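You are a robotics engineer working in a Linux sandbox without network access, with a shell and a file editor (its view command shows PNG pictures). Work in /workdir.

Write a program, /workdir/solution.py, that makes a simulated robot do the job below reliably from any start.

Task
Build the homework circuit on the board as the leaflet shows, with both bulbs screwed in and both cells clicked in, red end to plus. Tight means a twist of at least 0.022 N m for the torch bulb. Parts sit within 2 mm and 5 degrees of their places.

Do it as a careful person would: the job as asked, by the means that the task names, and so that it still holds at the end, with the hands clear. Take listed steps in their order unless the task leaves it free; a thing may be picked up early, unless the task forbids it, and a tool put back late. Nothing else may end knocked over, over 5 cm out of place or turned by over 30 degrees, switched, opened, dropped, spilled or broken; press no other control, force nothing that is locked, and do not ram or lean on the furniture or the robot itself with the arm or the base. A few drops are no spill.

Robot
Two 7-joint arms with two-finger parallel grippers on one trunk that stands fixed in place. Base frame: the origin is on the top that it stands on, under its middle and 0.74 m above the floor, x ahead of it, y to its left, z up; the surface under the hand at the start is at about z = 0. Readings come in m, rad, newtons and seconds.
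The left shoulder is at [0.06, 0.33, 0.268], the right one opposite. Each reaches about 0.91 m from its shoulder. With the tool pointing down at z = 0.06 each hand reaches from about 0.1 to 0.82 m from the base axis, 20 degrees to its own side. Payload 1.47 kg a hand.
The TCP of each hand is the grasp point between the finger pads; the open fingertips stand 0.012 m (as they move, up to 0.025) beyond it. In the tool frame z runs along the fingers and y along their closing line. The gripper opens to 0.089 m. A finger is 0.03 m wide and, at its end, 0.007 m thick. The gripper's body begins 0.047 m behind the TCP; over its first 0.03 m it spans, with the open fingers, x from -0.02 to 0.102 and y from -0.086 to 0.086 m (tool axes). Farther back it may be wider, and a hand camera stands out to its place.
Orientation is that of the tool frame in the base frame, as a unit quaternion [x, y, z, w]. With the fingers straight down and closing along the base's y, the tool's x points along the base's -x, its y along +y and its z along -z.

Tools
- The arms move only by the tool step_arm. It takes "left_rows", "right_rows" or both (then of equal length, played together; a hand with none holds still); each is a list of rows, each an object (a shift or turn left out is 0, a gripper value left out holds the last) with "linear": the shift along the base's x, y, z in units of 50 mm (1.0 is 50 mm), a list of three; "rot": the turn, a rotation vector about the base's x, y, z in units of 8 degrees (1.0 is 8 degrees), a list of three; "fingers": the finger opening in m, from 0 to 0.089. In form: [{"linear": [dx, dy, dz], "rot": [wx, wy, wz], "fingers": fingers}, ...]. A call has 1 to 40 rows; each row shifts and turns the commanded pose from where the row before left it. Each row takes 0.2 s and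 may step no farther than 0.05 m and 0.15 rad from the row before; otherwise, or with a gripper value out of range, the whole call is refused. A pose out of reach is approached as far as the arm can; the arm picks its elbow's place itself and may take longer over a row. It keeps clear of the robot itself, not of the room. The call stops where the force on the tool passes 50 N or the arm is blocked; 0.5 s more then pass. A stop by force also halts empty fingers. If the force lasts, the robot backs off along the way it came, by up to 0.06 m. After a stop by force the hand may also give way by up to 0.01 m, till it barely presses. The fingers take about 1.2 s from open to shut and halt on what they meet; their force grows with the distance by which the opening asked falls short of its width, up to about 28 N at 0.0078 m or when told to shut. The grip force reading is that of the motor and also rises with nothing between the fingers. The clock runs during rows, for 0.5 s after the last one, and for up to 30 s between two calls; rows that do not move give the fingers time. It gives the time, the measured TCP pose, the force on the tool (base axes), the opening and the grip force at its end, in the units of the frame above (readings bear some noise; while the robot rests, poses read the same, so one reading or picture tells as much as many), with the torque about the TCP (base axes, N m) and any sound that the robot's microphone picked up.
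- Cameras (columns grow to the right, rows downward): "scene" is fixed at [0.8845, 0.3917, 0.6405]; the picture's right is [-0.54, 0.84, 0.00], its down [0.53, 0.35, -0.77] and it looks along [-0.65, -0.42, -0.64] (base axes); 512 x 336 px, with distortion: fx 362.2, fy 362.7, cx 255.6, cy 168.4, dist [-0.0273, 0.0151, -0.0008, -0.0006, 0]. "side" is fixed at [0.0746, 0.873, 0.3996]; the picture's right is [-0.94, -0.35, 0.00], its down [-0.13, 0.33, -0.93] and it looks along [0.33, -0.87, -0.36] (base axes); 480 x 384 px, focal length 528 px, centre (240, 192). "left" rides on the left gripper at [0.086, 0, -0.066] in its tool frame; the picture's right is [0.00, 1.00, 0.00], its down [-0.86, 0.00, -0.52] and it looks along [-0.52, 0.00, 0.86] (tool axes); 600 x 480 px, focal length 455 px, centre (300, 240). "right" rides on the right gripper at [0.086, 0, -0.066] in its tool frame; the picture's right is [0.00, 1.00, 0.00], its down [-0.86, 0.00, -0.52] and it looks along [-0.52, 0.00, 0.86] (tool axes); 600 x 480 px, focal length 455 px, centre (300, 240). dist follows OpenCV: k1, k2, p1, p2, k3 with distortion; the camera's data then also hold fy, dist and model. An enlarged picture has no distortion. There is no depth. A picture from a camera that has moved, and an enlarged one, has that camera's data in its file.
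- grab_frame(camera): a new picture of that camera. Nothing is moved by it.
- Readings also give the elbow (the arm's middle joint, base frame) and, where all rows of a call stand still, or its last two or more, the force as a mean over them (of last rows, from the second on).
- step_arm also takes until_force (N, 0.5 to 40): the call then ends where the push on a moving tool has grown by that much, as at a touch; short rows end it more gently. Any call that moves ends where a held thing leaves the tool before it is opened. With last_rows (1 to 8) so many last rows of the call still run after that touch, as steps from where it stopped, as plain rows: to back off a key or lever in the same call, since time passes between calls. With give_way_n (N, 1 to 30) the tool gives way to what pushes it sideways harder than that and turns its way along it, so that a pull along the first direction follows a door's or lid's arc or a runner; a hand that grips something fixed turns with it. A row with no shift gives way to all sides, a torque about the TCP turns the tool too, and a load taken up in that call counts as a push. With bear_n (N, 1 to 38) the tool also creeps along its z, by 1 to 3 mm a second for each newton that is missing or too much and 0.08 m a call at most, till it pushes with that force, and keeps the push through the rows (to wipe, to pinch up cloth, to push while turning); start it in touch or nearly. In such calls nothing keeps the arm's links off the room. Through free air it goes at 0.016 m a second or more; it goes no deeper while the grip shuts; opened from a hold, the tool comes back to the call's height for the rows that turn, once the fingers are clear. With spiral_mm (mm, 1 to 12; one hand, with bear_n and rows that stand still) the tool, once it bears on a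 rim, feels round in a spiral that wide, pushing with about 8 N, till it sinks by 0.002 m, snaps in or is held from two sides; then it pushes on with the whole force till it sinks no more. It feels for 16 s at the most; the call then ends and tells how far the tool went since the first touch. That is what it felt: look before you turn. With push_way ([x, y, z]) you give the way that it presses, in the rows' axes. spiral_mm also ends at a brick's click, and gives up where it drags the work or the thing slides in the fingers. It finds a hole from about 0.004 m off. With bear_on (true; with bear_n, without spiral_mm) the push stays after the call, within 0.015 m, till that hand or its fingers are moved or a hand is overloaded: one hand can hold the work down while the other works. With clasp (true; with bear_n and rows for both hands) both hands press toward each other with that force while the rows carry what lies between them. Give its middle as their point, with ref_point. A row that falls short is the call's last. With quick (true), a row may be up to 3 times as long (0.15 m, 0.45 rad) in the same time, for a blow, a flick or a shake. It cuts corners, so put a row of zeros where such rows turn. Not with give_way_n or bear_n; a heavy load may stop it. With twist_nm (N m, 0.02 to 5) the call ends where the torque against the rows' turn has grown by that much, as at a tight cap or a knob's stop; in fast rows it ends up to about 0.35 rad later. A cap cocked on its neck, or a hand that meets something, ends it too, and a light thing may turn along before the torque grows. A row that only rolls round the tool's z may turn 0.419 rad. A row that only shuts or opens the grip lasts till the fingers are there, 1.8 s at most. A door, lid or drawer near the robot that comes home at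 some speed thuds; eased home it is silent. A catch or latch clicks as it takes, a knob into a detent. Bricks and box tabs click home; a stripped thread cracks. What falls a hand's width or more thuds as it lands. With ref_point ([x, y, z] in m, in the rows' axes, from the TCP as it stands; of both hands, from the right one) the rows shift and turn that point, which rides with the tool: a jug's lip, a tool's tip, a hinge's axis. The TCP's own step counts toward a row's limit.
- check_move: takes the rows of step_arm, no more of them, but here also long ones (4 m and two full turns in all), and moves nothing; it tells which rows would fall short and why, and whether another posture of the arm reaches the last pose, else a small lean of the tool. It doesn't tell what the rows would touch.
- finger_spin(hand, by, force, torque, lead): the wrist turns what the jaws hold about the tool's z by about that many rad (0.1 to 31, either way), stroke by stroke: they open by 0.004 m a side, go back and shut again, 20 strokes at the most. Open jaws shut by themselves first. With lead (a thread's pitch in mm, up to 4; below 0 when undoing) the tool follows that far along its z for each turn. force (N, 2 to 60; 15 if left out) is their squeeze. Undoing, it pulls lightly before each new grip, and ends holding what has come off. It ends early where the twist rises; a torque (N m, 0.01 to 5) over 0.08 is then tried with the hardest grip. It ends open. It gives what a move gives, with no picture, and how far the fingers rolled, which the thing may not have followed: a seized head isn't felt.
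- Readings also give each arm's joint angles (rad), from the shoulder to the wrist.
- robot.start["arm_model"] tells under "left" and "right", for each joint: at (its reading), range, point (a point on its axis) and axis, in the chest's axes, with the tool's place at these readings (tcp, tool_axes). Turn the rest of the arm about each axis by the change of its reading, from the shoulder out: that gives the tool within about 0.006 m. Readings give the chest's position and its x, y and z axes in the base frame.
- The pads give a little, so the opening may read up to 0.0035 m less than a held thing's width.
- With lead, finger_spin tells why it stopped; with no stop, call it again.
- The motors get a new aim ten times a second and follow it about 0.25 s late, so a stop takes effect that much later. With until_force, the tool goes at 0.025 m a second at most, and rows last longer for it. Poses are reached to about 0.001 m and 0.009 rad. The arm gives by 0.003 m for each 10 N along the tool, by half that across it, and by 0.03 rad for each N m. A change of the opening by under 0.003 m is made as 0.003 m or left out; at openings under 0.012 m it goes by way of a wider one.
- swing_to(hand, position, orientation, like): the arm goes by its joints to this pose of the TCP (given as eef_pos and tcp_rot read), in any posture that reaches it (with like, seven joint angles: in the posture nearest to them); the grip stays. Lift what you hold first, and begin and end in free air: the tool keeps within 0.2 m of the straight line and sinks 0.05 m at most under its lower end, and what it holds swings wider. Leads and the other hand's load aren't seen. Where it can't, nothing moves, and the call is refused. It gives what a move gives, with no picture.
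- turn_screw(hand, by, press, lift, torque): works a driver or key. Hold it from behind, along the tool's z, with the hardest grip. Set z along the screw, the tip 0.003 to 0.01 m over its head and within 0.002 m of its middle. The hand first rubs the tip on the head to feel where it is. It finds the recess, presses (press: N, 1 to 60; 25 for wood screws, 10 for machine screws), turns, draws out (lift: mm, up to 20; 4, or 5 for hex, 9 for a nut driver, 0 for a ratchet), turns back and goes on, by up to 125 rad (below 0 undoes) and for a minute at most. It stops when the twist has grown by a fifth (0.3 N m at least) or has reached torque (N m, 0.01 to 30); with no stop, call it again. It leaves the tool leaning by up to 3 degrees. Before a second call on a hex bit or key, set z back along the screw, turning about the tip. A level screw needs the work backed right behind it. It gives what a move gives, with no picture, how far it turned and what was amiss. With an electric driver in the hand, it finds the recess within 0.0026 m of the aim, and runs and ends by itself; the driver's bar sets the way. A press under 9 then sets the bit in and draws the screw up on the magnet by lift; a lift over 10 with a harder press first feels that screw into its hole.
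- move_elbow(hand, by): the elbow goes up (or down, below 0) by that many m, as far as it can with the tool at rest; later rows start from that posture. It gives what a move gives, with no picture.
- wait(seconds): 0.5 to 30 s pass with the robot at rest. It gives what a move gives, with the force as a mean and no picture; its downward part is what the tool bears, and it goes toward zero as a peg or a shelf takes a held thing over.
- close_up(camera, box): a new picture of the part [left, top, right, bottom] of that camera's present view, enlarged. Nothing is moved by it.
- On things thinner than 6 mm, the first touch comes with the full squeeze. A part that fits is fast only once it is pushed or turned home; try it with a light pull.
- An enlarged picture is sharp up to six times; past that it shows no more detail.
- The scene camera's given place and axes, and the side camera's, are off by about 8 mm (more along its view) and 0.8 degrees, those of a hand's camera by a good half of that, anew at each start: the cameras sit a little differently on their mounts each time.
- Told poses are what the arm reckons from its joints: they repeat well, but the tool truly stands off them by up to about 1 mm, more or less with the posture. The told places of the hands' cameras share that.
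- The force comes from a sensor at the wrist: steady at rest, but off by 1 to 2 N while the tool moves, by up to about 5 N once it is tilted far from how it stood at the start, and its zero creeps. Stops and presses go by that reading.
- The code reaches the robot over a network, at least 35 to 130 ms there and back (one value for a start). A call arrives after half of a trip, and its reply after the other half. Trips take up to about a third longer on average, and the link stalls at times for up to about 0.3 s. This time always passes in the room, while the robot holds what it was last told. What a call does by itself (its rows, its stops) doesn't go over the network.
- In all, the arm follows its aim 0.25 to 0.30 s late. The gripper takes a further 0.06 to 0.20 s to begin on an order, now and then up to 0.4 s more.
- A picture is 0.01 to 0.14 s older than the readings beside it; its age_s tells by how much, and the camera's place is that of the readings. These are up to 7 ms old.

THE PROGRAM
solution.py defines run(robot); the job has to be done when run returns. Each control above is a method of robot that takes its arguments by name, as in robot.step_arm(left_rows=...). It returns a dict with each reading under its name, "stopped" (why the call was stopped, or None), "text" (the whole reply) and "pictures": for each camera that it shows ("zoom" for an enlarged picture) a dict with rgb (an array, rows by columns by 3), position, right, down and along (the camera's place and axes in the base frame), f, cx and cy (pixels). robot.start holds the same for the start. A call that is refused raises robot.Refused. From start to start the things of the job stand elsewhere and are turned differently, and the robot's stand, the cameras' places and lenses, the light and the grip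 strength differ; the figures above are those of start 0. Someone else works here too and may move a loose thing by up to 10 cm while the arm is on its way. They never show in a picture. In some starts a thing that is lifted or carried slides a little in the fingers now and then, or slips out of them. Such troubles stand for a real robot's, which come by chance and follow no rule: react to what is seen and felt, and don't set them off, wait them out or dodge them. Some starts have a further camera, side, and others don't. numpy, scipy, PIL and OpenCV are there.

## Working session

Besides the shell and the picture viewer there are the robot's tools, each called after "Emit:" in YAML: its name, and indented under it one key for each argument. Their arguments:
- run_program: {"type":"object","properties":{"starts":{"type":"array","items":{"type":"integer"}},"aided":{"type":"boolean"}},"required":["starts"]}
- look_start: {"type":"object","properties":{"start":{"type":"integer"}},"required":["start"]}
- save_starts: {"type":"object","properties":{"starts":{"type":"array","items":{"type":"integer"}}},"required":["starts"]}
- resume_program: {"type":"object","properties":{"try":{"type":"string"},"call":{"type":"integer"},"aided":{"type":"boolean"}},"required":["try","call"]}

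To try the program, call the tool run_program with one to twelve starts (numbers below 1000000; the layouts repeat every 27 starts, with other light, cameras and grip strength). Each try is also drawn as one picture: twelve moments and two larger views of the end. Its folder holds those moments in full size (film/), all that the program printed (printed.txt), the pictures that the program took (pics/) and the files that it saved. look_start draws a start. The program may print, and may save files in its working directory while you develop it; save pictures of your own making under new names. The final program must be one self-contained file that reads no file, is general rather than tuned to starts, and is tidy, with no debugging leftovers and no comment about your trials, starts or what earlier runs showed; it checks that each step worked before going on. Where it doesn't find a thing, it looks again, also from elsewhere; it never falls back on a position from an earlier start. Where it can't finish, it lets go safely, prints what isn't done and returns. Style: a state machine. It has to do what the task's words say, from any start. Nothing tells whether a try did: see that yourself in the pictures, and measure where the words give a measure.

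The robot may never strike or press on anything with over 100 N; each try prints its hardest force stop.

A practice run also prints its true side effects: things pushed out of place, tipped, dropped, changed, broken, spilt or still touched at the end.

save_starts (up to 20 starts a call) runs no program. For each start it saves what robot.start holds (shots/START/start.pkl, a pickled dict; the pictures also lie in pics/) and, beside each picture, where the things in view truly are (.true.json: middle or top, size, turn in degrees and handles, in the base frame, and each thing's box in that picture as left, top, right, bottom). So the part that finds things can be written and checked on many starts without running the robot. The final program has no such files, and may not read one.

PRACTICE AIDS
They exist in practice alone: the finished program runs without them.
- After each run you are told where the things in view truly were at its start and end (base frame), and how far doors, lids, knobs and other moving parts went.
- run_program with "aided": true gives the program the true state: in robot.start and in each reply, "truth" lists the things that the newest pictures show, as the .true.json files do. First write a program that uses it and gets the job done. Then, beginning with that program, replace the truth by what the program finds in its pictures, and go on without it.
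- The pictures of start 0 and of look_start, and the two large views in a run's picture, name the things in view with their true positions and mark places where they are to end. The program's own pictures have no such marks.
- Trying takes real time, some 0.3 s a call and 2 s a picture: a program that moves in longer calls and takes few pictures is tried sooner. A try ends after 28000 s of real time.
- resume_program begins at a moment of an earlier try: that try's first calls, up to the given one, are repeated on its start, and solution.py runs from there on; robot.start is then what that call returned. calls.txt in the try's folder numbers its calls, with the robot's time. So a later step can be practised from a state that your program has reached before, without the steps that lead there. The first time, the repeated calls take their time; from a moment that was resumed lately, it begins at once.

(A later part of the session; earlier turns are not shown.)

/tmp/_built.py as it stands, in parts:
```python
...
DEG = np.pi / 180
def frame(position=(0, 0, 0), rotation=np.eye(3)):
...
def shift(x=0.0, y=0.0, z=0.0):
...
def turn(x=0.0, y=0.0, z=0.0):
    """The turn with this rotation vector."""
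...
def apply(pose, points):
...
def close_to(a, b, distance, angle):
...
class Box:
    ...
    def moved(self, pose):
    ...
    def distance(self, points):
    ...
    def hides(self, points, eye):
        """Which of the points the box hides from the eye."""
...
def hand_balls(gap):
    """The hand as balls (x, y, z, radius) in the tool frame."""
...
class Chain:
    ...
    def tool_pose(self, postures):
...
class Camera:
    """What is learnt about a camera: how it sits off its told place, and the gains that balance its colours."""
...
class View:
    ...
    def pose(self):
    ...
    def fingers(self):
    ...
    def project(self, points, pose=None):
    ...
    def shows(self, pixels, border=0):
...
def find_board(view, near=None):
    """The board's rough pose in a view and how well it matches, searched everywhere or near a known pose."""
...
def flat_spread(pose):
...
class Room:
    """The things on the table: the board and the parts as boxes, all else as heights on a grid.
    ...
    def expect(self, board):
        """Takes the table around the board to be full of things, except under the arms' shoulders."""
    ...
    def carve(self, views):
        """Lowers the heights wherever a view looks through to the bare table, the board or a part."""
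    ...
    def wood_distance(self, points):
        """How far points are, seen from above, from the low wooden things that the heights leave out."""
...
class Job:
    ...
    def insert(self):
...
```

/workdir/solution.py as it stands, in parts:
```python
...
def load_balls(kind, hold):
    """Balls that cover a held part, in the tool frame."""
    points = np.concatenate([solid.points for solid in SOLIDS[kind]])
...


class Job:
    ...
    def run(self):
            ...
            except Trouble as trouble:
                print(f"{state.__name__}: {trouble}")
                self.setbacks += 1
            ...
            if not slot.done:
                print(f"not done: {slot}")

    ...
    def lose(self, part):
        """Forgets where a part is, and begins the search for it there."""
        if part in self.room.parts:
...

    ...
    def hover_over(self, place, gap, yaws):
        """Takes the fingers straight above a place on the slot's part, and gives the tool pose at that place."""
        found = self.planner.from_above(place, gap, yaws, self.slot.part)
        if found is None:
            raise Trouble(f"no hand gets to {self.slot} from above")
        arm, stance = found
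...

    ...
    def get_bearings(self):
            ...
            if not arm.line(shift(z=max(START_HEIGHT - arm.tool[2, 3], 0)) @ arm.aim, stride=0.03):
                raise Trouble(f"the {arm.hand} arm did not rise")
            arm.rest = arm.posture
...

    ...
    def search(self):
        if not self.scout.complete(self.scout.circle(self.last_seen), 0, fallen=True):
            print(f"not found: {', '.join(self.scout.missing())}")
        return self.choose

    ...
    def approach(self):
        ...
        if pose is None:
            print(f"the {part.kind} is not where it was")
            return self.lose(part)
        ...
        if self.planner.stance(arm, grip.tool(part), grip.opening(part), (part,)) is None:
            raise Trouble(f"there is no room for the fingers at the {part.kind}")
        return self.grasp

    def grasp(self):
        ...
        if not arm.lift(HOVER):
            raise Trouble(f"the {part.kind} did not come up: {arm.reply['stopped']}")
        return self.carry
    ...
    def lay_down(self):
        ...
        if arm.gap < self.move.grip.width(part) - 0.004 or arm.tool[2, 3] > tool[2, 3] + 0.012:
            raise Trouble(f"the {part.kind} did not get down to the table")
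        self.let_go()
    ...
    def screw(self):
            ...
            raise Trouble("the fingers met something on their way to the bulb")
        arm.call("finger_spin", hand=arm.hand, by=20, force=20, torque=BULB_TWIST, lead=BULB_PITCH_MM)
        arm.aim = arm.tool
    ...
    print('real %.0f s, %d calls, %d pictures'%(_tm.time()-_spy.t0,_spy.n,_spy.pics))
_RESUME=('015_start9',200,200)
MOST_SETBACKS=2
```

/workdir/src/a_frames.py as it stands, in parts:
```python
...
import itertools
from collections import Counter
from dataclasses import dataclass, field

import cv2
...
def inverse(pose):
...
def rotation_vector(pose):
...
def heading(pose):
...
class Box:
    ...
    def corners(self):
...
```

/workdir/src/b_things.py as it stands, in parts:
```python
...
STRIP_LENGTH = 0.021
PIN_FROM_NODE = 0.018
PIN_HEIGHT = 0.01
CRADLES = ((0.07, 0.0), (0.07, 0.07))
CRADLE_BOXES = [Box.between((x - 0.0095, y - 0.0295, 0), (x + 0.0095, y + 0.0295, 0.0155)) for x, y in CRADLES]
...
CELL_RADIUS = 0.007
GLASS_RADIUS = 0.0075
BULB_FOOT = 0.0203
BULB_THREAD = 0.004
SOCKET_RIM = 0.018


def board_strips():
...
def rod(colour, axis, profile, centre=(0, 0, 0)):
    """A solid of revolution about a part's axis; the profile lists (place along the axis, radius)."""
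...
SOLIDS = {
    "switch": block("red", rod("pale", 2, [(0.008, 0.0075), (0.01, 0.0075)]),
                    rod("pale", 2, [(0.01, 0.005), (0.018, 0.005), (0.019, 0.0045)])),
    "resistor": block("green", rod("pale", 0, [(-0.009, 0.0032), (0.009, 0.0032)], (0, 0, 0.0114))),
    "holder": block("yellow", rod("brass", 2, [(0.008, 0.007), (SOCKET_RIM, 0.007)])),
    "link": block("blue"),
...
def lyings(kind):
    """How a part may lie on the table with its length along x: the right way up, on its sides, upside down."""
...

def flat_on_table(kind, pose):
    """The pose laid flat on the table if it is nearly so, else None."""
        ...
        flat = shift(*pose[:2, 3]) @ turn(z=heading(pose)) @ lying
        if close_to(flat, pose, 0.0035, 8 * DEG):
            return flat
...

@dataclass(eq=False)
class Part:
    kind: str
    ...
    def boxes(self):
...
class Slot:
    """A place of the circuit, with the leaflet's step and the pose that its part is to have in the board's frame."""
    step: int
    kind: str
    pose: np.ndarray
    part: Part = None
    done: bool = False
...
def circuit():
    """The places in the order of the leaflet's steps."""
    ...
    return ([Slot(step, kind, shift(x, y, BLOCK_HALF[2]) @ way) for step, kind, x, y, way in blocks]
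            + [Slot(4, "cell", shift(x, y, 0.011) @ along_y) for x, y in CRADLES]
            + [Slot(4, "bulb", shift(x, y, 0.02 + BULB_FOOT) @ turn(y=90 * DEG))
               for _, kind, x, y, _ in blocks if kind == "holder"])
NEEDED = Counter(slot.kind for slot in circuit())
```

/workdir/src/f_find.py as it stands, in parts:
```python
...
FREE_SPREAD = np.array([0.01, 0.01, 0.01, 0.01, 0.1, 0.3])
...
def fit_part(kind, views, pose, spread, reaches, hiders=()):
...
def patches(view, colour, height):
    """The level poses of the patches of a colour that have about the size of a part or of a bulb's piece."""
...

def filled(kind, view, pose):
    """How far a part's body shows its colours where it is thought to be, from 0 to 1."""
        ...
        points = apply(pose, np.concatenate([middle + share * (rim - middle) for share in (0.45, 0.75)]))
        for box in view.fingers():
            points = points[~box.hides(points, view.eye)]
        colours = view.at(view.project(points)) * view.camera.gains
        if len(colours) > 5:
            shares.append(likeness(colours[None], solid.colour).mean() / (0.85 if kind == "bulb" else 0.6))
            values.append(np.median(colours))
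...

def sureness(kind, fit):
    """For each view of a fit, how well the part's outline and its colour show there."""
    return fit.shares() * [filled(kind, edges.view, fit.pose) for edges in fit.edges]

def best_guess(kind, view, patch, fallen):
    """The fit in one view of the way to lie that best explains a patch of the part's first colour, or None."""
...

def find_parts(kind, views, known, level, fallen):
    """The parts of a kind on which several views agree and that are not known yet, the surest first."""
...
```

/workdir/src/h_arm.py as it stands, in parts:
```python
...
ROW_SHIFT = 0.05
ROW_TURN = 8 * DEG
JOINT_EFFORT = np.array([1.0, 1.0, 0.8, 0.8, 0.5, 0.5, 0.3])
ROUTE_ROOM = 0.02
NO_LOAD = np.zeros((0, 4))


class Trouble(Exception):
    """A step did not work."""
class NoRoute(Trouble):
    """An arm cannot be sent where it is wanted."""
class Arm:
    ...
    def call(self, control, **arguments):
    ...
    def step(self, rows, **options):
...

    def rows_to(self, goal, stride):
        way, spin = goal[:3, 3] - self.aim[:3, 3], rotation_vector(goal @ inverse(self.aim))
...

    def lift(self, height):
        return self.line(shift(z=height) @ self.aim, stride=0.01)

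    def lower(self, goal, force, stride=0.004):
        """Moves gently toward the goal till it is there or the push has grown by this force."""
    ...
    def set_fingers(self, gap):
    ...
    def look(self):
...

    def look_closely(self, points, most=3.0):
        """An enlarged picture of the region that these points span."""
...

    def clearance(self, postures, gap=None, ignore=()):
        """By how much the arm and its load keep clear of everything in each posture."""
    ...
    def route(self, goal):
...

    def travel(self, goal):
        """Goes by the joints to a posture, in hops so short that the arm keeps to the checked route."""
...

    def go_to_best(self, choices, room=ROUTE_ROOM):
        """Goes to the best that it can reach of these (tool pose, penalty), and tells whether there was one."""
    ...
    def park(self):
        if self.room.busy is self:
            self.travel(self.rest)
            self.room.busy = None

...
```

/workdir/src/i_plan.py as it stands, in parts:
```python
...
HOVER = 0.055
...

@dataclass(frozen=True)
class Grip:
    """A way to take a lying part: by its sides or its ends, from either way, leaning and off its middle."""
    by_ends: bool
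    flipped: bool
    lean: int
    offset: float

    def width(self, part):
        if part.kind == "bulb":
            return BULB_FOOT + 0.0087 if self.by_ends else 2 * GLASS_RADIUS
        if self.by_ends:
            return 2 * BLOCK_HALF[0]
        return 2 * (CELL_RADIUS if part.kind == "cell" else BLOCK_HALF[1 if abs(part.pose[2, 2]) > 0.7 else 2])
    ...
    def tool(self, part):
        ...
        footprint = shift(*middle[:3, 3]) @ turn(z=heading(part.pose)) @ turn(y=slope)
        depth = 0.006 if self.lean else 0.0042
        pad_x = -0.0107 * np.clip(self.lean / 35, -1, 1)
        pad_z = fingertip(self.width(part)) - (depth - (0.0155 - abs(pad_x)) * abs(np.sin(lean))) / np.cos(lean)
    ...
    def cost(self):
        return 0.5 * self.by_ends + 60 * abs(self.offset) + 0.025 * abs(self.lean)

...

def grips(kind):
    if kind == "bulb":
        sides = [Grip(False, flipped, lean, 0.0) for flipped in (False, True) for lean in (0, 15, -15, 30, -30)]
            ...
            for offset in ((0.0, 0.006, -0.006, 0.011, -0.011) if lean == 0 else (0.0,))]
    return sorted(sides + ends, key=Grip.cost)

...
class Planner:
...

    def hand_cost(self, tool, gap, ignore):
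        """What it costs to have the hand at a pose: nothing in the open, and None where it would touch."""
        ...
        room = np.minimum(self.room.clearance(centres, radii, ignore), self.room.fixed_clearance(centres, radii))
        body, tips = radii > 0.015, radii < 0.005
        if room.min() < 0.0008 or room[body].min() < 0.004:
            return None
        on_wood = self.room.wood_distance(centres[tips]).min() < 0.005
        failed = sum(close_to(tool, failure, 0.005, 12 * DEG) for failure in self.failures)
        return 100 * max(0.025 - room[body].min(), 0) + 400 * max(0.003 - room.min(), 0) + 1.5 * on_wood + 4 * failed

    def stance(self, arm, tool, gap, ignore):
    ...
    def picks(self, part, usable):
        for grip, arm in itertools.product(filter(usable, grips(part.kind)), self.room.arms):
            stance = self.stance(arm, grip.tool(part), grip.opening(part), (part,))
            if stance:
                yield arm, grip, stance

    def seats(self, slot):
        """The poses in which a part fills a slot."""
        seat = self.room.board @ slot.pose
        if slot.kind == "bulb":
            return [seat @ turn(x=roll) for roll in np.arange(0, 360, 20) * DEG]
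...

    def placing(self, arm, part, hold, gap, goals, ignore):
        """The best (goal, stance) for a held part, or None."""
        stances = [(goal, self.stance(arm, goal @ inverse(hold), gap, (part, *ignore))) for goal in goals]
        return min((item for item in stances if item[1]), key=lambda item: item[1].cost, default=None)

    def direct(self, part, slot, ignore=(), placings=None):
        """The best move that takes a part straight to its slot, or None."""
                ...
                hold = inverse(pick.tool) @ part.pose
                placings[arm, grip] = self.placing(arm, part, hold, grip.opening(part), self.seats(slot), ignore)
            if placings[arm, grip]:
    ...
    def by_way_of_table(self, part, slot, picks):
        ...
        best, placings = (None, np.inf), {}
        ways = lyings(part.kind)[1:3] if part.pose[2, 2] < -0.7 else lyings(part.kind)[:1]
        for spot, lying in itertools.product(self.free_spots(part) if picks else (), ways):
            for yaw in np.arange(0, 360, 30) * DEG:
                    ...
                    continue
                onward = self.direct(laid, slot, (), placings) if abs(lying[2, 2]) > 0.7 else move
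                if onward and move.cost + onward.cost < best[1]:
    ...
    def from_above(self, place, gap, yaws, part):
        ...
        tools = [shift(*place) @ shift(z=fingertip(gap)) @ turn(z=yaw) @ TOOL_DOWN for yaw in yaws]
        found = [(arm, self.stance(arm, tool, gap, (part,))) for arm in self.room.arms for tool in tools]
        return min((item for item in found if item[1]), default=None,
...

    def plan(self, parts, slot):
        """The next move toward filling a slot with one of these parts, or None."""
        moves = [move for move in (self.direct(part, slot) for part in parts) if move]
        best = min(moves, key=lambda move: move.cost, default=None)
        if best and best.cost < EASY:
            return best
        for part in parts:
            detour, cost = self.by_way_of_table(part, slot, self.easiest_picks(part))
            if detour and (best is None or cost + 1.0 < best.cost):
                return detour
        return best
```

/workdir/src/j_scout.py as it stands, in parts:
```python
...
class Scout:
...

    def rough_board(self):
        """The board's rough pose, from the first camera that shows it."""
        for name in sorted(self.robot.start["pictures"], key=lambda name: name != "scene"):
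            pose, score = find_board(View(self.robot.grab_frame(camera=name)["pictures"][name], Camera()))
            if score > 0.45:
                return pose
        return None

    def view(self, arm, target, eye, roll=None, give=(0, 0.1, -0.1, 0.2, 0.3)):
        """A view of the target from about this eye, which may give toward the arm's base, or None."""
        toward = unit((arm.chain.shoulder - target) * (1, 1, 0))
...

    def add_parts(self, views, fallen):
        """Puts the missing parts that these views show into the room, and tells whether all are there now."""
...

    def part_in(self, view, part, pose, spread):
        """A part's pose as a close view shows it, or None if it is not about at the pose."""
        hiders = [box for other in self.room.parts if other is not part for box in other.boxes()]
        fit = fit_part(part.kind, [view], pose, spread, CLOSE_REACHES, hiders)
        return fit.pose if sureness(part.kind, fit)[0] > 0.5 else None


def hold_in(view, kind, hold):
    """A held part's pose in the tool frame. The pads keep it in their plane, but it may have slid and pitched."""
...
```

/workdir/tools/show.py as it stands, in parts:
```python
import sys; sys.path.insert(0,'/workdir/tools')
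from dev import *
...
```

View /workdir/viz/a.png

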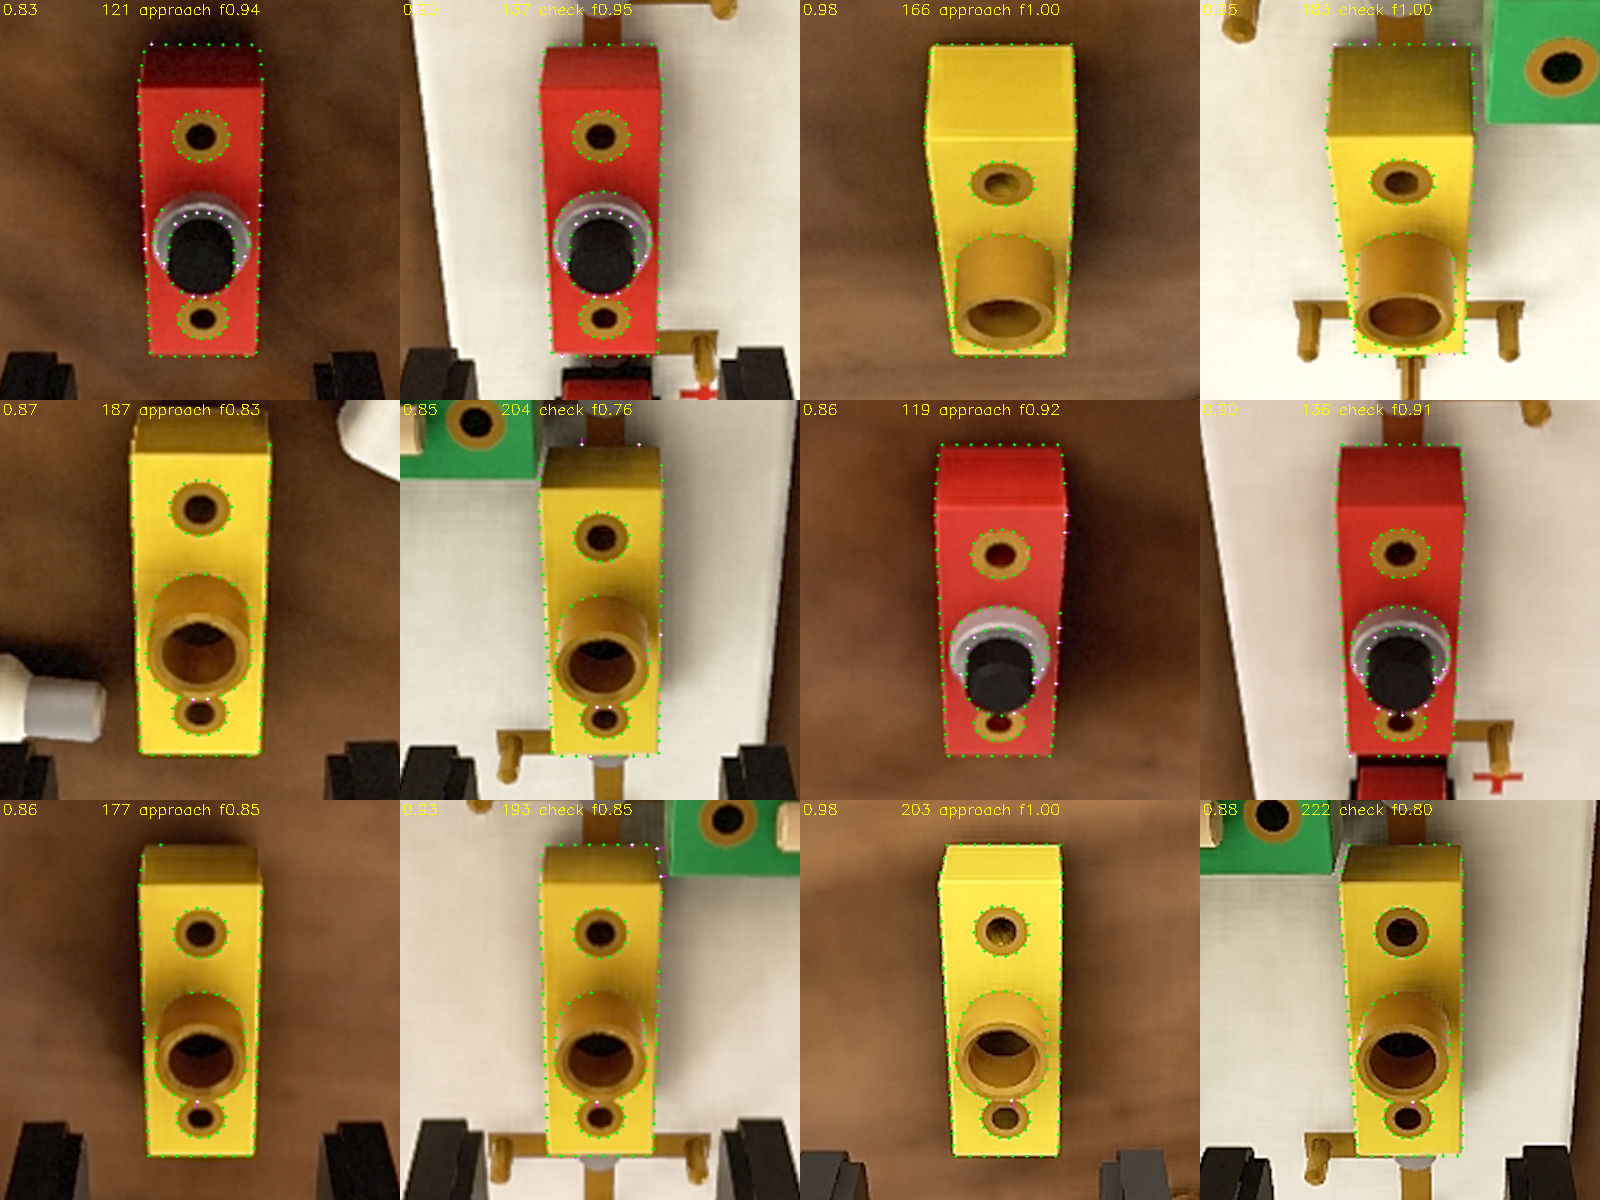

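```bash
cd /workdir && python - <<'E'
def edit(path, *pairs):
    s=open(path).read()
    for a,b in pairs:
        assert s.count(a)==1,(path,s.count(a),a)
        s=s.replace(a,b)
    open(path,'w').write(s)
def between(path,a,b,new):
    s=open(path).read(); i=s.index(a); j=s.index(b,i) if b else len(s); open(path,'w').write(s[:i]+new+s[j:])
open('tools/ed.py','w').write('''def edit(path, *pairs):
    path='/workdir/src/'+path; s=open(path).read()
    for a,b in pairs:
        assert s.count(a)==1,(path,s.count(a),a)
        s=s.replace(a,b)
    open(path,'w').write(s)
def between(path,a,b,new):
    path='/workdir/src/'+path; s=open(path).read(); i=s.index(a); j=s.index(b,i) if b else len(s); open(path,'w').write(s[:i]+new+s[j:])
''')
edit('src/b_things.py',
 ('''rod("pale", 2, [(0.008, 0.0075), (0.01, 0.0075)]),
                    rod("pale", 2, [(0.01, 0.005),''','''rod("pale", 2, [(0.008, 0.0075), (0.011, 0.0075)]),
                    rod("pale", 2, [(0.011, 0.005),'''),
 ('close_to(flat, pose, 0.0035, 8 * DEG)','close_to(flat, pose, 0.0023, 4 * DEG)'),
 ('''PIN_FROM_NODE = 0.018
PIN_HEIGHT = 0.01
''',''),
 ('''BULB_THREAD = 0.004
''',''),
 ('''SOCKET_RIM = 0.018
''','''SOCKET_RIM = 0.018
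RACK_TOP = 0.013
'''),
 ('''    """A place of the circuit, with the leaflet's step and the pose that its part is to have in the board's frame."""
    step: int
    kind: str
    pose: np.ndarray
''','''    """A place of the circuit.

    It has the leaflet's step, its part's final pose in the board's frame, and the height above that pose at which the
    part comes to rest before it is clicked or screwed home.
    """
    step: int
    kind: str
    pose: np.ndarray
    entry: float = 0.0
'''),
 ('shift(x, y, 0.011) @ along_y) for','shift(x, y, 0.011) @ along_y, 0.0055) for'),
 ('shift(x, y, 0.02 + BULB_FOOT) @ turn(y=90 * DEG))','shift(x, y, 0.016 + BULB_FOOT) @ turn(y=90 * DEG), 0.004)'))
edit('src/f_find.py',
 ('def filled(kind, view, pose):','def filled(kind, view, pose, hiders=()):'),
 ('''        for box in view.fingers():
            points = points[~box.hides(points, view.eye)]
''','''        for box in [*view.fingers(), *hiders, *(other.box.moved(pose) for other in SOLIDS[kind] if other is not solid)]:
            points = points[~box.hides(points, view.eye)]
'''),
 ('''.mean() / (0.85 if kind == "bulb" else 0.6))''','''.mean() / (0.85 if kind == "bulb" else 0.65))'''),
 ('def sureness(kind, fit):','def sureness(kind, fit, hiders=()):'),
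 ('[filled(kind, edges.view, fit.pose) for','[filled(kind, edges.view, fit.pose, hiders) for'))
between('src/f_find.py','def find_parts(',None,'''def find_parts(kind, count, views, known, level, fallen, least):
    """So many parts of a kind that are not known yet and that two views show at least so surely; the surest first."""
    def taken(place, parts):
        return any(box.distance(place) < 0.004 for part in parts for box in part.boxes())

    found, certain = [], []
    for view, patch in ((view, patch) for view in views for patch in patches(view, SOLIDS[kind][0].colour, level + 0.008)):
        if len(certain) == count:
            break
        if taken(patch[:3, 3] + (0, 0, level + 0.008), [*known, *certain]):
            continue
        seen = best_guess(kind, view, shift(z=level) @ patch, fallen)
        if seen is None or sureness(kind, seen)[0] < least - 0.2:
            continue
        showing = [other for other in views if other is view or other.shows(other.project(seen.pose[:3, 3]), 15)]
        fit = fit_part(kind, showing, seen.pose, FREE_SPREAD, (0.006, 0.004, 0.002, 0.002))
        best = np.sort(np.append(sureness(kind, fit), (0, 0)))[::-1][:3]
        if best[1] > least and 0.003 < fit.pose[2, 3] < 0.055 and not taken(fit.pose[:3, 3], [*known, *certain]):
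            flat = flat_on_table(kind, fit.pose)
            found.append((best.mean(), Part(kind, fit.pose if flat is None else flat)))
            certain += [found[-1][1]] * int(best.mean() > 0.93)
    parts = []
    for _, part in sorted(found, key=lambda item: -item[0]):
        if not taken(part.pose[:3, 3], parts):
            parts.append(part)
    return parts[:count]


''')
E
cat > /tmp/t4.py <<'E'
import sys; sys.path.insert(0,'tools')
import dev
from dev import *
def rep(name,V,T,kinds,fallen=False):
    t0=time.time(); out=[]; known=[]
    for kind in kinds:
        P=find_parts(kind,NEEDED[kind]+(kind!='bulb'),V,known,0.0,fallen,0.6); known+=P
        tt=[t for t in T if KIND.get(t['name'])==kind]; out.append('| '+kind[:4])
        for p in P:
            sh=[v for v in V if v.shows(v.project(p.pose[:3,3]),15)]
            fit=fit_part(kind,sh,p.pose,FREE_SPREAD,(0.004,0.002,0.002)); s=np.sort(sureness(kind,fit))[::-1][:3]
            c=apply(fit.pose,[[0.0058 if kind=='bulb' else 0,0,0]])[0]; e=min((np.array(t['centre'])-c for t in tt),key=np.linalg.norm)
            out.append('%.2f%s%s'%(s[1],'' if flat_on_table(kind,p.pose) is not None else '(z%.1f t%.0f)'%(fit.pose[2,3]*1000,np.arcsin(fit.pose[2,0])/DEG),'' if np.linalg.norm(e[:2])<.005 else 'FALSE %s'%np.round(c,3)))
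    print(name,'%.0fs'%(time.time()-t0),*out)
for name,V,T in surveys(['015_start0','015_start1','015_start4','015_start9']): rep(name,V,T,list(NEEDED))
E
python /tmp/t4.py
```

```text
013_start15 4s | swit 0.96 | resi 0.98 | hold 0.98 0.97 | link 1.00 1.00 1.00 1.00 1.00 | cell 0.98 0.93 | bulb 1.00 1.00(z11.1 t2)
013_start17 6s | swit 0.91 | resi 0.92 | hold 0.99 0.97 | link 1.00 1.00 1.00 1.00 1.00 | cell 0.96 0.94 | bulb 1.00 1.00
013_start23 3s | swit 0.97 | resi 0.98 | hold 0.97 0.97 | link 1.00 1.00 1.00 0.98 0.86 | cell 0.97 0.97 | bulb 1.00 1.00
013_start3 4s | swit 0.98 | resi 0.99 | hold 0.96 0.82 | link 1.00 1.00 1.00 1.00 0.97 | cell 0.97(z8.6 t-4) 0.97 | bulb 1.00 1.00
013_start4 4s | swit 0.99 | resi 0.99 | hold 0.96 0.85 | link 1.00 1.00 1.00 0.92 0.98 | cell 0.97 0.97 | bulb 1.00 1.00(z11.5 t3)
013_start9 13s | swit 0.98 | resi 1.00 | hold 0.97 0.82 | link 1.00 1.00 1.00 1.00 0.97 | cell 0.97 0.98 | bulb 1.00 1.00
015_start0 9s | swit 1.00 | resi 0.98 | hold 0.99 0.95 | link 1.00 1.00 1.00 1.00 0.97 | cell 0.98 0.92 | bulb 1.00 1.00
015_start1 19s | swit 0.99 | resi 0.99 | hold 0.94 0.90 | link 1.00 1.00 1.00 1.00 1.00 | cell 0.95 0.91 | bulb 1.00 1.00
015_start4 5s | swit 1.00 | resi 0.99 | hold 0.99 0.86 | link 1.00 1.00 1.00 1.00 1.00 | cell 0.97 0.97 | bulb 1.00 1.00(z11.7 t3)
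015_start9 14s | swit 1.00 | resi 1.00 | hold 0.95 0.84 | link 1.00 1.00 1.00 1.00 0.92 | cell 0.98 0.97 | bulb 1.00 1.00
```

```bash
cd /workdir && python - <<'E'
import sys; sys.path.insert(0,'tools')
from ed import *
between('b_things.py','def flat_on_table(','@dataclass(eq=False)\nclass Part','''def extent(kind):
    """The box round a part, in its own frame."""
    points = np.concatenate([solid.points for solid in SOLIDS[kind]])
    return Box.between(points.min(0), points.max(0))


def flat_on_table(kind, pose):
    """The pose laid flat on the table if it is nearly so, else None."""
    for lying in lyings(kind):
        flat = shift(*pose[:2, 3]) @ turn(z=heading(pose)) @ lying
        if abs(extent(kind).moved(flat).corners() - extent(kind).moved(pose).corners()).max() < 0.0025:
            return flat
    return None


''')
# ---- arm
between('h_arm.py','    def rows_to(','    def lift(','''    def follow(self, tools, **options):
        """Moves the tool through these poses, and tells whether it got to the last."""
        rows = [{"linear": list((b - a)[:3, 3] / ROW_SHIFT), "rot": list(rotation_vector(b @ inverse(a)) / ROW_TURN)}
                for a, b in zip([self.aim, *tools], tools)]
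        stopped = self.step(rows + [{}], **options)
        arrived = not stopped and close_to(self.tool, tools[-1], 0.004, 3 * DEG)
        self.aim = tools[-1] if arrived else self.tool
        return arrived

    def line(self, goal, stride=0.015, **options):
        way, spin = (goal - self.aim)[:3, 3], rotation_vector(goal @ inverse(self.aim))
        count = int(np.clip(np.ceil(max(np.linalg.norm(way) / stride, np.linalg.norm(spin) / 0.1)), 1, 36))
        shares = np.linspace(0, 1, count + 1)[1:]
        return self.follow([shift(*share * way) @ self.aim @ turn(*share * spin @ self.aim[:3, :3]) for share in shares],
                           **options)

''')
edit('h_arm.py',('''    def lower(self''','''    def rise(self):
        """Goes straight up if the fingers are down among the parts."""
        if self.tool[2, 3] < AMONG_PARTS:
            self.lift(AMONG_PARTS + 0.005 - self.tool[2, 3])

    def lower(self'''),('ROUTE_ROOM = 0.02\n','ROUTE_ROOM = 0.02\nAMONG_PARTS = 0.08\n'))
between('h_arm.py','    def look_closely(','    def clearance(','')
between('h_arm.py','    def travel(','    def go_to_best(','''    def hop(self, posture):
        """Goes to a posture close by, by the joints or else by rows, and tells whether the arm has taken it."""
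        tool = self.chain.tool_pose(posture)
        try:
            stopped = self.call("swing_to", hand=self.hand, position=list(tool[:3, 3]), like=list(posture),
                                orientation=list(Rotation.from_matrix(tool[:3, :3]).as_quat()))
            self.aim = self.tool if stopped else tool
        except NoRoute:
            stopped = not self.follow(self.chain.tool_pose(np.linspace(self.posture, posture, 31)[1:]))
        if stopped:
            raise Trouble(f"the {self.hand} arm did not get to where it was sent: {self.reply['stopped']}")
        return abs(self.posture - posture).max() < 0.2

    def travel(self, goal):
        """Goes to a posture in hops so short that the arm keeps to a checked route."""
        for _ in range(3):
            nodes = self.route(goal)
            if self.room.busy not in (None, self):
                self.room.busy.park()
            self.room.busy = self
            hops = [posture for a, b in zip(nodes, nodes[1:])
                    for posture in np.linspace(a, b, 2 + int(np.linalg.norm((b - a) * JOINT_EFFORT) / 0.7))[1:]]
            if all(map(self.hop, hops)) or close_to(self.aim, self.chain.tool_pose(goal), 0.001, DEG):
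                return
        raise NoRoute(f"the {self.hand} arm does not keep to its route")

''')
edit('h_arm.py',('''            self.travel(self.rest)
            self.room.busy = None''','''            self.travel(self.rest)
            self.rest, self.room.busy = self.posture, None'''))
# ---- planner
between('i_plan.py','@dataclass(frozen=True)','    def width(','''@dataclass(frozen=True)
class Grip:
    """A way to take a lying part: by its sides or its ends, from either way, leaning and off its middle.

    A shallow grip keeps the fingertips above the rack's pegs.
    """
    by_ends: bool
    flipped: bool
    lean: int
    offset: float
    shallow: bool = False

''')
edit('i_plan.py',
 ('''        depth = 0.006 if self.lean else 0.0042
''','''        depth = middle[2, 3] - RACK_TOP - 0.0008 if self.shallow else 0.006 if self.lean else 0.0042
'''),
 ('return 0.5 * self.by_ends + 60','return 0.5 * self.by_ends + self.shallow + 60'),
 ('def grips(kind):\n    if kind == "bulb":','def grips(part):\n    if part.kind == "bulb":'),
 ('''    return sorted(sides + ends, key=Grip.cost)''','''    if abs(part.pose[2, 3] - RACK_TOP) < 0.0025:
        ends += [Grip(True, grip.flipped, 0, grip.offset, shallow=True) for grip in ends if grip.lean == 0]
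    return sorted(sides + ends, key=Grip.cost)'''),
 ('''        body, tips = radii > 0.015, radii < 0.005
''','''        body = radii > 0.015
'''),
 ('''        on_wood = self.room.wood_distance(centres[tips]).min() < 0.005
        failed = sum(close_to(tool, failure, 0.005, 12 * DEG) for failure in self.failures)
        return 100 * max(0.025 - room[body].min(), 0) + 400 * max(0.003 - room.min(), 0) + 1.5 * on_wood + 4 * failed
''','''        failed = sum(3 * close_to(tool, failure, 0.005, 12 * DEG) + close_to(tool, failure, 0.025, 25 * DEG)
                     for failure in self.failures)
        return 100 * max(0.025 - room[body].min(), 0) + 400 * max(0.003 - room.min(), 0) + failed

    def peg_cost(self, part, grip):
        """What it costs that the fingertips may come down beside a peg of the rack and pinch it with the part."""
        balls = hand_balls(grip.opening(part))
        tips = apply(grip.tool(part), balls[balls[:, 3] < 0.005, :3])
        if grip.shallow or self.room.wood_distance(tips).min() > 0.005:
            return 0.0
        return 6.0 if flat_on_table(part.kind, part.pose) is None else 1.5
'''),
 ('grips(part.kind)), self','grips(part)), self'),
 ('''            if stance:
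                yield arm''','''            if stance:
                stance.cost += self.peg_cost(part, grip)
                yield arm'''),
 ('''        seat = self.room.board @ slot.pose
''','''        seat = self.room.board @ slot.pose
'''),
 ('''        ways = lyings(part.kind)[1:3] if part.pose[2, 2] < -0.7 else lyings(part.kind)[:1]
''','''        ways = lyings(part.kind)[1:3] if part.pose[2, 2] < -0.7 else lyings(part.kind)[:1]
'''))
between('i_plan.py','    def plan(self',None,'''    def plan(self, parts, slot):
        """The next move toward filling a slot with one of these parts, or None."""
        moves = [move for move in (self.direct(part, slot) for part in parts) if move]
        best = min(moves, key=lambda move: move.cost, default=None)
        if best and best.cost < EASY:
            return best
        for part in parts:
            detour, cost = self.by_way_of_table(part, slot, self.easiest_picks(part))
            if detour and (best is None or cost + 1.0 < best.cost):
                return detour
        return best


''')
edit('i_plan.py',('def direct(self, part, slot, ignore=(), placings=None):','def direct(self, part, slot, placings=None):'),
 ('self.seats(slot), ignore)','self.seats(slot))'),('gap, goals, ignore):','gap, goals):'),('gap, (part, *ignore))) for','gap, (part,))) for'),
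 ('self.direct(laid, slot, (), placings)','self.direct(laid, slot, placings)'))
# ---- scout
between('j_scout.py','    def rough_board(','    def view(','''    def rough_board(self):
        """The board's rough pose from the first camera that shows it, or None."""
        for name in sorted(self.robot.start["pictures"], key=lambda name: name != "scene"):
            for picture in (self.robot.start["pictures"][name], self.robot.grab_frame(camera=name)["pictures"][name]):
                pose, score = find_board(View(picture, Camera()))
                if score > 0.45:
                    return pose
        return None

''')
between('j_scout.py','    def add_parts(','def hold_in(','''    def add_parts(self, views, fallen, strict=True):
        """Puts the missing parts that these views show into the room, and tells whether all are there now."""
        for level in (0.0, 0.016):
            for kind, count in self.missing().items():
                least = 0.85 if strict and kind == "bulb" else 0.65
                self.room.parts += find_parts(kind, count, views, self.room.parts, level, fallen, least)
        return not self.missing()

    def complete(self, views, first_round, fallen):
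        """Adds to the views till they show every part."""
        for round_ in range(first_round, SWEEPS):
            if self.add_parts(views, fallen, strict=round_ < 2):
                return True
            views += self.sweep(round_)
        return self.add_parts(views, fallen=True, strict=False)

    def part_in(self, view, part, pose, spread):
        """A part's pose as a close view shows it, or None if it is not about at the pose."""
        hiders = [box for other in self.room.parts if other is not part for box in other.boxes()]
        fit = fit_part(part.kind, [view], pose, spread, CLOSE_REACHES, hiders)
        return fit.pose if sureness(part.kind, fit, hiders)[0] > 0.55 else None

    def height_in(self, slot, views):
        """How far above its final pose the views show a slot's part, or None if they show none in the slot."""
        heights = []
        for view in views:
            fit = self.board_in(view)
            seat = (fit.pose if fit else self.room.board) @ slot.pose
            spread = np.append(abs(seat[:3, :3].T) @ (0.0003, 0.0003, 0.004), [0.005] * 3)
            pose = self.part_in(view, slot.part, shift(z=slot.entry / 2) @ seat, spread, slot.kind)
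            if pose is not None and np.linalg.norm((pose - seat)[:2, 3]) < 0.002:
                heights.append((pose - seat)[2, 3])
        return np.median(heights) if heights else None


''')
edit('j_scout.py',('''    def part_in(self, view, part, pose, spread):
        """A part's pose as a close view shows it, or None if it is not about at the pose."""
        hiders = [box for other in self.room.parts if other is not part for box in other.boxes()]
        fit = fit_part(part.kind, [view], pose, spread, CLOSE_REACHES, hiders)
        return fit.pose if sureness(part.kind, fit, hiders)[0] > 0.55 else None
''','''    def part_in(self, view, part, pose, spread):
        """A part's pose as a close view shows it, or None if it is not about at the pose."""
        hiders = [box for other in self.room.parts if other is not part for box in other.boxes()]
        fit = fit_part(part.kind, [view], pose, spread, CLOSE_REACHES, hiders)
        return fit.pose if sureness(part.kind, fit, hiders)[0] > 0.55 else None
'''),('self.part_in(view, slot.part, shift(z=slot.entry / 2) @ seat, spread, slot.kind)','self.part_in(view, slot.part or Part(slot.kind, seat), shift(z=slot.entry / 2) @ seat, spread)'))
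E
cat > src/k_job.py <<'E'
# ---------------------------------------------------------------------------------------------------------------------
# The job
# ---------------------------------------------------------------------------------------------------------------------

START_HEIGHT = 0.36
ABOVE_SEAT = 0.015
TOUCH = 4.0
CELL_PUSHES = (20.0, 40.0)
BULB_TWIST = 0.06
BULB_PITCH_MM = 1.8
MOST_SETBACKS = 14
RAISED_SPREAD = np.array([0.004, 0.004, 0.0005, 0.002, 0.01, 0.15])


def load_balls(kind, hold):
    """Balls that cover a held part, in the tool frame."""
    span = extent(kind)
    radius = span.half[1:].max()
    centres = [(x, 0, 0) for x in np.linspace(-1, 1, 5) * (span.half[0] - 0.7 * radius)]
    return np.insert(apply(hold @ span.pose, centres), 3, radius, axis=1)


class Job:
    """A state machine: each state is a method that returns the next state, or raises Trouble to get to recover."""

    def __init__(self, robot):
        self.room = Room()
        self.arms = [Arm(robot, hand, self.room) for hand in ("left", "right")]
        self.scout = Scout(robot, self.room)
        self.planner = Planner(self.room)
        self.slots = circuit()
        self.slot = self.move = self.hold = self.seat = self.last_seen = None
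        self.surveyed = False
        self.setbacks = self.misses = self.inspections = 0

    def run(self):
        state = self.get_bearings
        while state:
            try:
                state = state()
            except Trouble as trouble:
                print(f"{state.__name__}: {trouble}")
                self.setbacks += 1
                state = self.recover if self.setbacks < 2 * MOST_SETBACKS else None
        for slot in self.slots:
            if not slot.done:
                print(f"not done: {slot}")

    @property
    def arm(self):
        return self.room.busy

    def loose(self):
        placed = [slot.part for slot in self.slots]
        return [part for part in self.room.parts if part not in placed]

    def lose(self, part):
        """Forgets where a part is, and begins the search for it there."""
        if part in self.room.parts:
            self.room.parts.remove(part)
        if self.slot.part is part:
            self.slot.part = None
        self.last_seen = part.pose[:3, 3] * (1, 1, 0)
        self.setbacks += 1
        return self.search

    def holds(self):
        return self.arm.gap > self.move.grip.width(self.move.part) - 0.004

    def let_go(self, pose):
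        arm, part = self.arm, self.move.part
        arm.set_fingers(self.move.grip.opening(part))
        part.pose, self.hold, arm.load = pose, None, NO_LOAD
        self.room.parts.append(part)
        arm.lift(HOVER)

    def above_seat(self):
        return (self.arm.tool @ self.hold)[2, 3] - self.seat[2, 3]

    def is_home(self, slot, views):
        height = self.scout.height_in(slot, views)
        return height is not None and height < 0.0025

    def hover_over(self, place, gap, yaws):
        """Takes the fingers straight above a place on the slot's part, and gives the tool pose at that place."""
        found = self.planner.from_above(place, gap, yaws, self.slot.part)
        if found is None:
            raise Trouble(f"no hand gets to {self.slot} from above")
        arm, stance = found
        arm.set_fingers(gap)
        with self.planner.attempt(stance.tool):
            arm.travel(stance.hover)
        return stance.tool

    # States: finding out what is where

    def get_bearings(self):
        for arm in self.arms:
            aside = 0.08 * np.sign(arm.chain.shoulder[1]) * (self.setbacks > 0)
            if not arm.line(shift(y=aside, z=max(START_HEIGHT - arm.tool[2, 3], 0)) @ arm.aim, stride=0.03):
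                raise Trouble(f"the {arm.hand} arm did not rise")
            arm.rest = arm.posture
        board = self.scout.rough_board()
        if board is None:
            raise Trouble("no camera shows the board")
        self.room.expect(board)
        for arm in self.arms:
            arm.find_rest()
        return self.survey

    def survey(self):
        views = self.scout.calibrate_from_afar() + self.scout.sweep(0)
        self.room.carve(views)
        self.scout.calibrate_closely()
        self.scout.complete(views, 1, fallen=False)
        self.room.expect(self.room.board)
        self.room.carve(views)
        self.surveyed, self.setbacks = True, 0
        return self.choose

    def search(self):
        slot, views = self.slot, self.scout.circle(self.last_seen)
        if slot.part is None and slot.kind in self.scout.missing() and self.scout.height_in(slot, views) is not None:
            slot.part = Part(slot.kind, shift(z=slot.entry) @ self.room.board @ slot.pose)
            self.room.parts.append(slot.part)
        if not self.scout.complete(views, 0, fallen=True):
            print(f"not found: {', '.join(self.scout.missing())}")
            self.setbacks += 4
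        return self.choose

    def choose(self):
        waiting = [slot for slot in self.slots if not slot.done]
        if self.setbacks >= MOST_SETBACKS:
            return self.finish
        if not waiting:
            return self.inspect
        for self.slot in (slot for slot in waiting if slot.step == waiting[0].step):
            if self.slot.part:
                return self.fasten()
            self.move = self.planner.plan([part for part in self.loose() if part.kind == self.slot.kind], self.slot)
            if self.move:
                return self.approach
        return self.make_room

    def make_room(self):
        """Takes a neighbour away from a part that no hand gets at, or else looks at that part afresh."""
        print(f"there is no way yet to fill {self.slot}")
        self.setbacks += 1
        wanted = [part for part in self.loose() if part.kind == self.slot.kind]
        for part, other in itertools.product(wanted, self.loose()):
            if other is not part and np.linalg.norm((other.pose - part.pose)[:3, 3]) < 0.07:
                slot = next(slot for slot in self.slots if slot.kind == other.kind and not slot.part)
                self.move = self.planner.by_way_of_table(other, slot, self.planner.easiest_picks(other))[0]
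                if self.move:
                    return self.approach
        if wanted:
            return self.lose(wanted[0])
        self.last_seen = self.room.board[:3, 3]
        return self.search

    # States: moving a part

    def approach(self):
        arm, part, grip = self.move.arm, self.move.part, self.move.grip
        arm.set_fingers(grip.opening(part))
        with self.planner.attempt(self.move.pick.tool):
            arm.travel(self.move.pick.hover)
        spread = RAISED_SPREAD if flat_on_table(part.kind, part.pose) is None else flat_spread(part.pose)
        pose = self.scout.part_in(arm.look(), part, part.pose, spread)
        if pose is None:
            print(f"the {part.kind} is not where it was")
            return self.lose(part)
        part.pose = pose
        if self.planner.stance(arm, grip.tool(part), grip.opening(part), (part,)) is None:
            raise Trouble(f"there is no room for the fingers at the {part.kind}")
        return self.grasp

    def grasp(self):
        arm, part, grip = self.arm, self.move.part, self.move.grip
        tool = grip.tool(part)
        down = arm.line(shift(z=HOVER) @ tool, stride=0.005) and arm.lower(tool, TOUCH)
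        if down:
            arm.set_fingers(grip.width(part) - (0.006 if part.kind == "bulb" else 0.012))
        if not (down and self.holds() and arm.gap < grip.width(part) + 0.001):
            print(f"the fingers did not get hold of the {part.kind}")
            self.planner.failures.append(tool)
            arm.set_fingers(grip.opening(part))
            arm.rise()
            return self.lose(part)
        self.hold = inverse(tool) @ part.pose
        self.hold[[0, 2], 3] = (inverse(arm.look().tool) @ part.pose)[[0, 2], 3]
        self.room.parts.remove(part)
        arm.load, self.misses = load_balls(part.kind, self.hold), 0
        if not (arm.lift(HOVER) and self.holds()):
            raise Trouble(f"the {part.kind} did not come up: {arm.reply['stopped']}")
        return self.carry

    def carry(self):
        self.arm.travel(self.move.place.hover)
        if not self.holds():
            raise Trouble(f"the {self.move.part.kind} has left the fingers")
        return self.align if self.move.slot else self.lay_down

    def lay_down(self):
        arm, part = self.arm, self.move.part
        tool = self.move.goal @ inverse(self.hold)
        if arm.lower(shift(z=0.01) @ tool, TOUCH):
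            arm.lower(shift(z=-0.004) @ tool, TOUCH, stride=0.001)
        if not self.holds() or arm.tool[2, 3] > tool[2, 3] + 0.012:
            raise Trouble(f"the {part.kind} did not get down to the table")
        self.let_go(self.move.goal)
        self.setbacks += 1
        return self.choose

    def align(self):
        arm, kind, gripped = self.arm, self.move.part.kind, self.hold
        on_board = inverse(self.room.board) @ self.move.goal
        for height in (ABOVE_SEAT + 0.005, ABOVE_SEAT):
            view = arm.look()
            self.hold = hold_in(view, kind, gripped)
            fit = self.scout.board_in(view, [Part(kind, view.tool @ self.hold)])
            self.seat = (fit.pose if fit else self.room.board) @ on_board
            goal = shift(z=height + self.slot.entry) @ self.seat @ inverse(self.hold)
            if not arm.lower(goal if height > ABOVE_SEAT else goal @ inverse(view.tool) @ arm.aim, TOUCH):
                raise Trouble(f"the {kind} did not get above its place: {arm.reply['stopped']}")
        return self.insert

    def insert(self):
        arm, part, slot = self.arm, self.move.part, self.slot
        arm.lower(shift(z=-ABOVE_SEAT - 0.003) @ arm.aim, TOUCH, stride=0.001)
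        if self.holds() and self.above_seat() > slot.entry + 0.002:
            arm.step([{}] * 3, bear_n=6, spiral_mm=3 + 3 * self.misses, push_way=[0, 0, -1])
            arm.aim = arm.tool
        if not self.holds() or self.above_seat() > slot.entry + 0.002:
            raise Trouble(f"the {part.kind} did not go into its place")
        slot.part = part
        self.let_go(shift(z=slot.entry) @ self.move.goal)
        return self.fasten()

    # States: making a part fast and checking it

    def fasten(self):
        return {"cell": self.press, "bulb": self.screw}.get(self.slot.kind, self.check)

    def press(self):
        cell, seat = self.slot.part, self.room.board @ self.slot.pose
        tool = self.hover_over(seat[:3, 3] + (0, 0, CELL_RADIUS), 0.0, heading(seat) + np.array([0, np.pi]))
        arm = self.arm
        if arm.lower(shift(z=self.slot.entry + 0.005) @ tool, TOUCH):
            for push in CELL_PUSHES:
                arm.lower(shift(z=-0.016) @ tool, push, stride=0.001)
                if "snap" in arm.reply["text"]:
                    break
        height = (arm.tool - tool)[2, 3]
        arm.lift(HOVER - height)
        arm.set_fingers(0.03)
        if abs(height) > self.slot.entry / 2:
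            print("the cell did not click in")
            return self.lose(cell)
        cell.pose = seat
        return self.check

    def screw(self):
        bulb, seat = self.slot.part, self.room.board @ self.slot.pose
        tool = self.hover_over(bulb.pose[:3, 3] - (0, 0, 0.004), 2 * (GLASS_RADIUS + FINGER_ROOM),
                               np.arange(0, 360, 20) * DEG)
        arm = self.arm
        if not arm.lower(tool, TOUCH):
            print("the fingers did not get round the bulb")
            arm.rise()
            return self.lose(bulb)
        stopped = None
        for _ in range(2):
            stopped = stopped or arm.call("finger_spin", hand=arm.hand, by=16, force=20, torque=BULB_TWIST,
                                          lead=BULB_PITCH_MM)
        arm.aim = arm.tool
        arm.lift(HOVER)
        if "twist" not in (stopped or ""):
            print(f"the bulb did not get tight: {stopped}")
            return self.lose(bulb)
        bulb.pose = seat
        return self.check

    def check(self):
        slot = self.slot
        if self.is_home(slot, [self.arm.look()]) or self.is_home(slot, self.scout.circle(slot.part.pose[:3, 3])):
            slot.done, self.setbacks = True, 0
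            return self.choose
        print(f"{slot} does not sit right")
        return self.lose(slot.part)

    def inspect(self):
        """Looks the whole circuit over, and takes up again what is no longer in its place."""
        self.inspections += 1
        views = self.scout.circle(self.room.board[:3, 3])
        for slot in self.slots:
            slot.done = self.is_home(slot, views)
        return self.finish if self.inspections > 2 or all(slot.done for slot in self.slots) else self.choose

    # States: mishaps and the end

    def recover(self):
        if not self.surveyed:
            self.room.busy = None
            return self.get_bearings if self.setbacks < 4 else None
        if self.hold is None:
            if self.arm:
                self.arm.rise()
            return self.choose
        arm, part = self.arm, self.move.part
        if not self.holds():
            part.pose, self.hold, arm.load = arm.tool @ self.hold, None, NO_LOAD
            arm.rise()
            return self.lose(part)
        arm.lift(0.03 * (arm.tool[2, 3] < AMONG_PARTS))
        self.misses += 1
        return self.carry if self.misses < 2 else self.put_aside if self.misses < 6 else self.let_down

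    def put_aside(self):
        """Takes a held part to a free spot, or else back to where it came from, to be gripped anew."""
        move = self.move
        self.planner.failures.append(move.place.tool)
        back = Move(move.arm, move.part, move.grip, move.pick, move.part.pose, move.pick)
        self.move = self.planner.by_way_of_table(move.part, self.slot, [(move.arm, move.grip, move.pick)])[0] or back
        return self.carry

    def let_down(self):
        """Sets a held part down below the hand, when it can be taken nowhere else."""
        self.arm.lower(shift(z=-self.arm.tool[2, 3]) @ self.arm.aim, TOUCH, stride=0.01)
        self.let_go(self.arm.tool @ self.hold)
        return self.lose(self.move.part)

    def finish(self):
        for arm in self.arms:
            arm.park()


def run(robot):
    Job(robot).run()
E
python - <<'E'
import sys; sys.path.insert(0,'/workdir/tools')
from ed import *
edit('i_plan.py',('''    def hand_cost(''','''    @contextmanager
    def attempt(self, tool):
        """Counts a tool pose as failed, so that other ones are preferred, unless the block runs to its end."""
        self.failures.append(tool)
        yield
        self.failures.pop()

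    def hand_cost('''),
 ('''        """The poses in which a part fills a slot."""
        seat = self.room.board @ slot.pose
''','''        """The poses in which a part fills a slot."""
        seat = self.room.board @ slot.pose
'''),
 ('''                placings[arm, grip] = self.placing(arm, part, hold, grip.opening(part), self.seats(slot))''','''                placings[arm, grip] = self.placing(arm, part, hold, grip.opening(part), slot)'''),
 ('''    def placing(self, arm, part, hold, gap, goals):
        """The best (goal, stance) for a held part, or None."""
        stances = [(goal, self.stance(arm, goal @ inverse(hold), gap, (part,))) for goal in goals]
''','''    def placing(self, arm, part, hold, gap, slot):
        """The best (seat, stance) for putting a held part into a slot, or None."""
        stances = [(seat, self.stance(arm, shift(z=slot.entry) @ seat @ inverse(hold), gap, (part,)))
                   for seat in self.seats(slot)]
'''))
edit('a_frames.py',('from collections import Counter\n','from collections import Counter\nfrom contextlib import contextmanager\n'))
E
cat > /tmp/t6.py <<'E'
import sys; sys.path.insert(0,'tools')
from dev import *
for run in ('015_start0','015_start4'):
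  room=room_at(run); sc=Scout(None,room); out=[]
  for d in recs(run,'check','screw'):
    room.parts=[Part(*p) for p in d['parts']]; k,P=d['part']
    sl=min((s for s in circuit() if s.kind==k),key=lambda s:np.linalg.norm((room.board@s.pose-d['goal'])[:3,3]))
    sl.part=min((p for p in room.parts if p.kind==k),key=lambda p:np.linalg.norm((p.pose-d['goal'])[:3,3]))
    h=sc.height_in(sl,[d['view']]); out.append('%s/%s %s'%(k,d['state'][:2],h and round(h*1000,1)))
  print(*out,sep=', ')
E
python /tmp/t6.py
```

```text
switch/ch -0.7, resistor/ch -0.4, holder/ch -0.5, holder/ch -0.8, link/ch -1.5, link/ch -1.1, link/ch -0.9, link/ch -1.2, link/ch -0.6, cell/ch -0.0, cell/ch 1.4, bulb/sc 3.8, bulb/ch 0.8, bulb/sc 4.2, bulb/ch 0.4
switch/ch -0.7, resistor/ch -0.2, holder/ch -0.3, holder/ch -0.2, link/ch -0.4, link/ch -0.5, link/ch -0.4, link/ch -0.6, link/ch -0.6, cell/ch 5.1, cell/ch None, bulb/sc 3.9, bulb/ch 0.4
```

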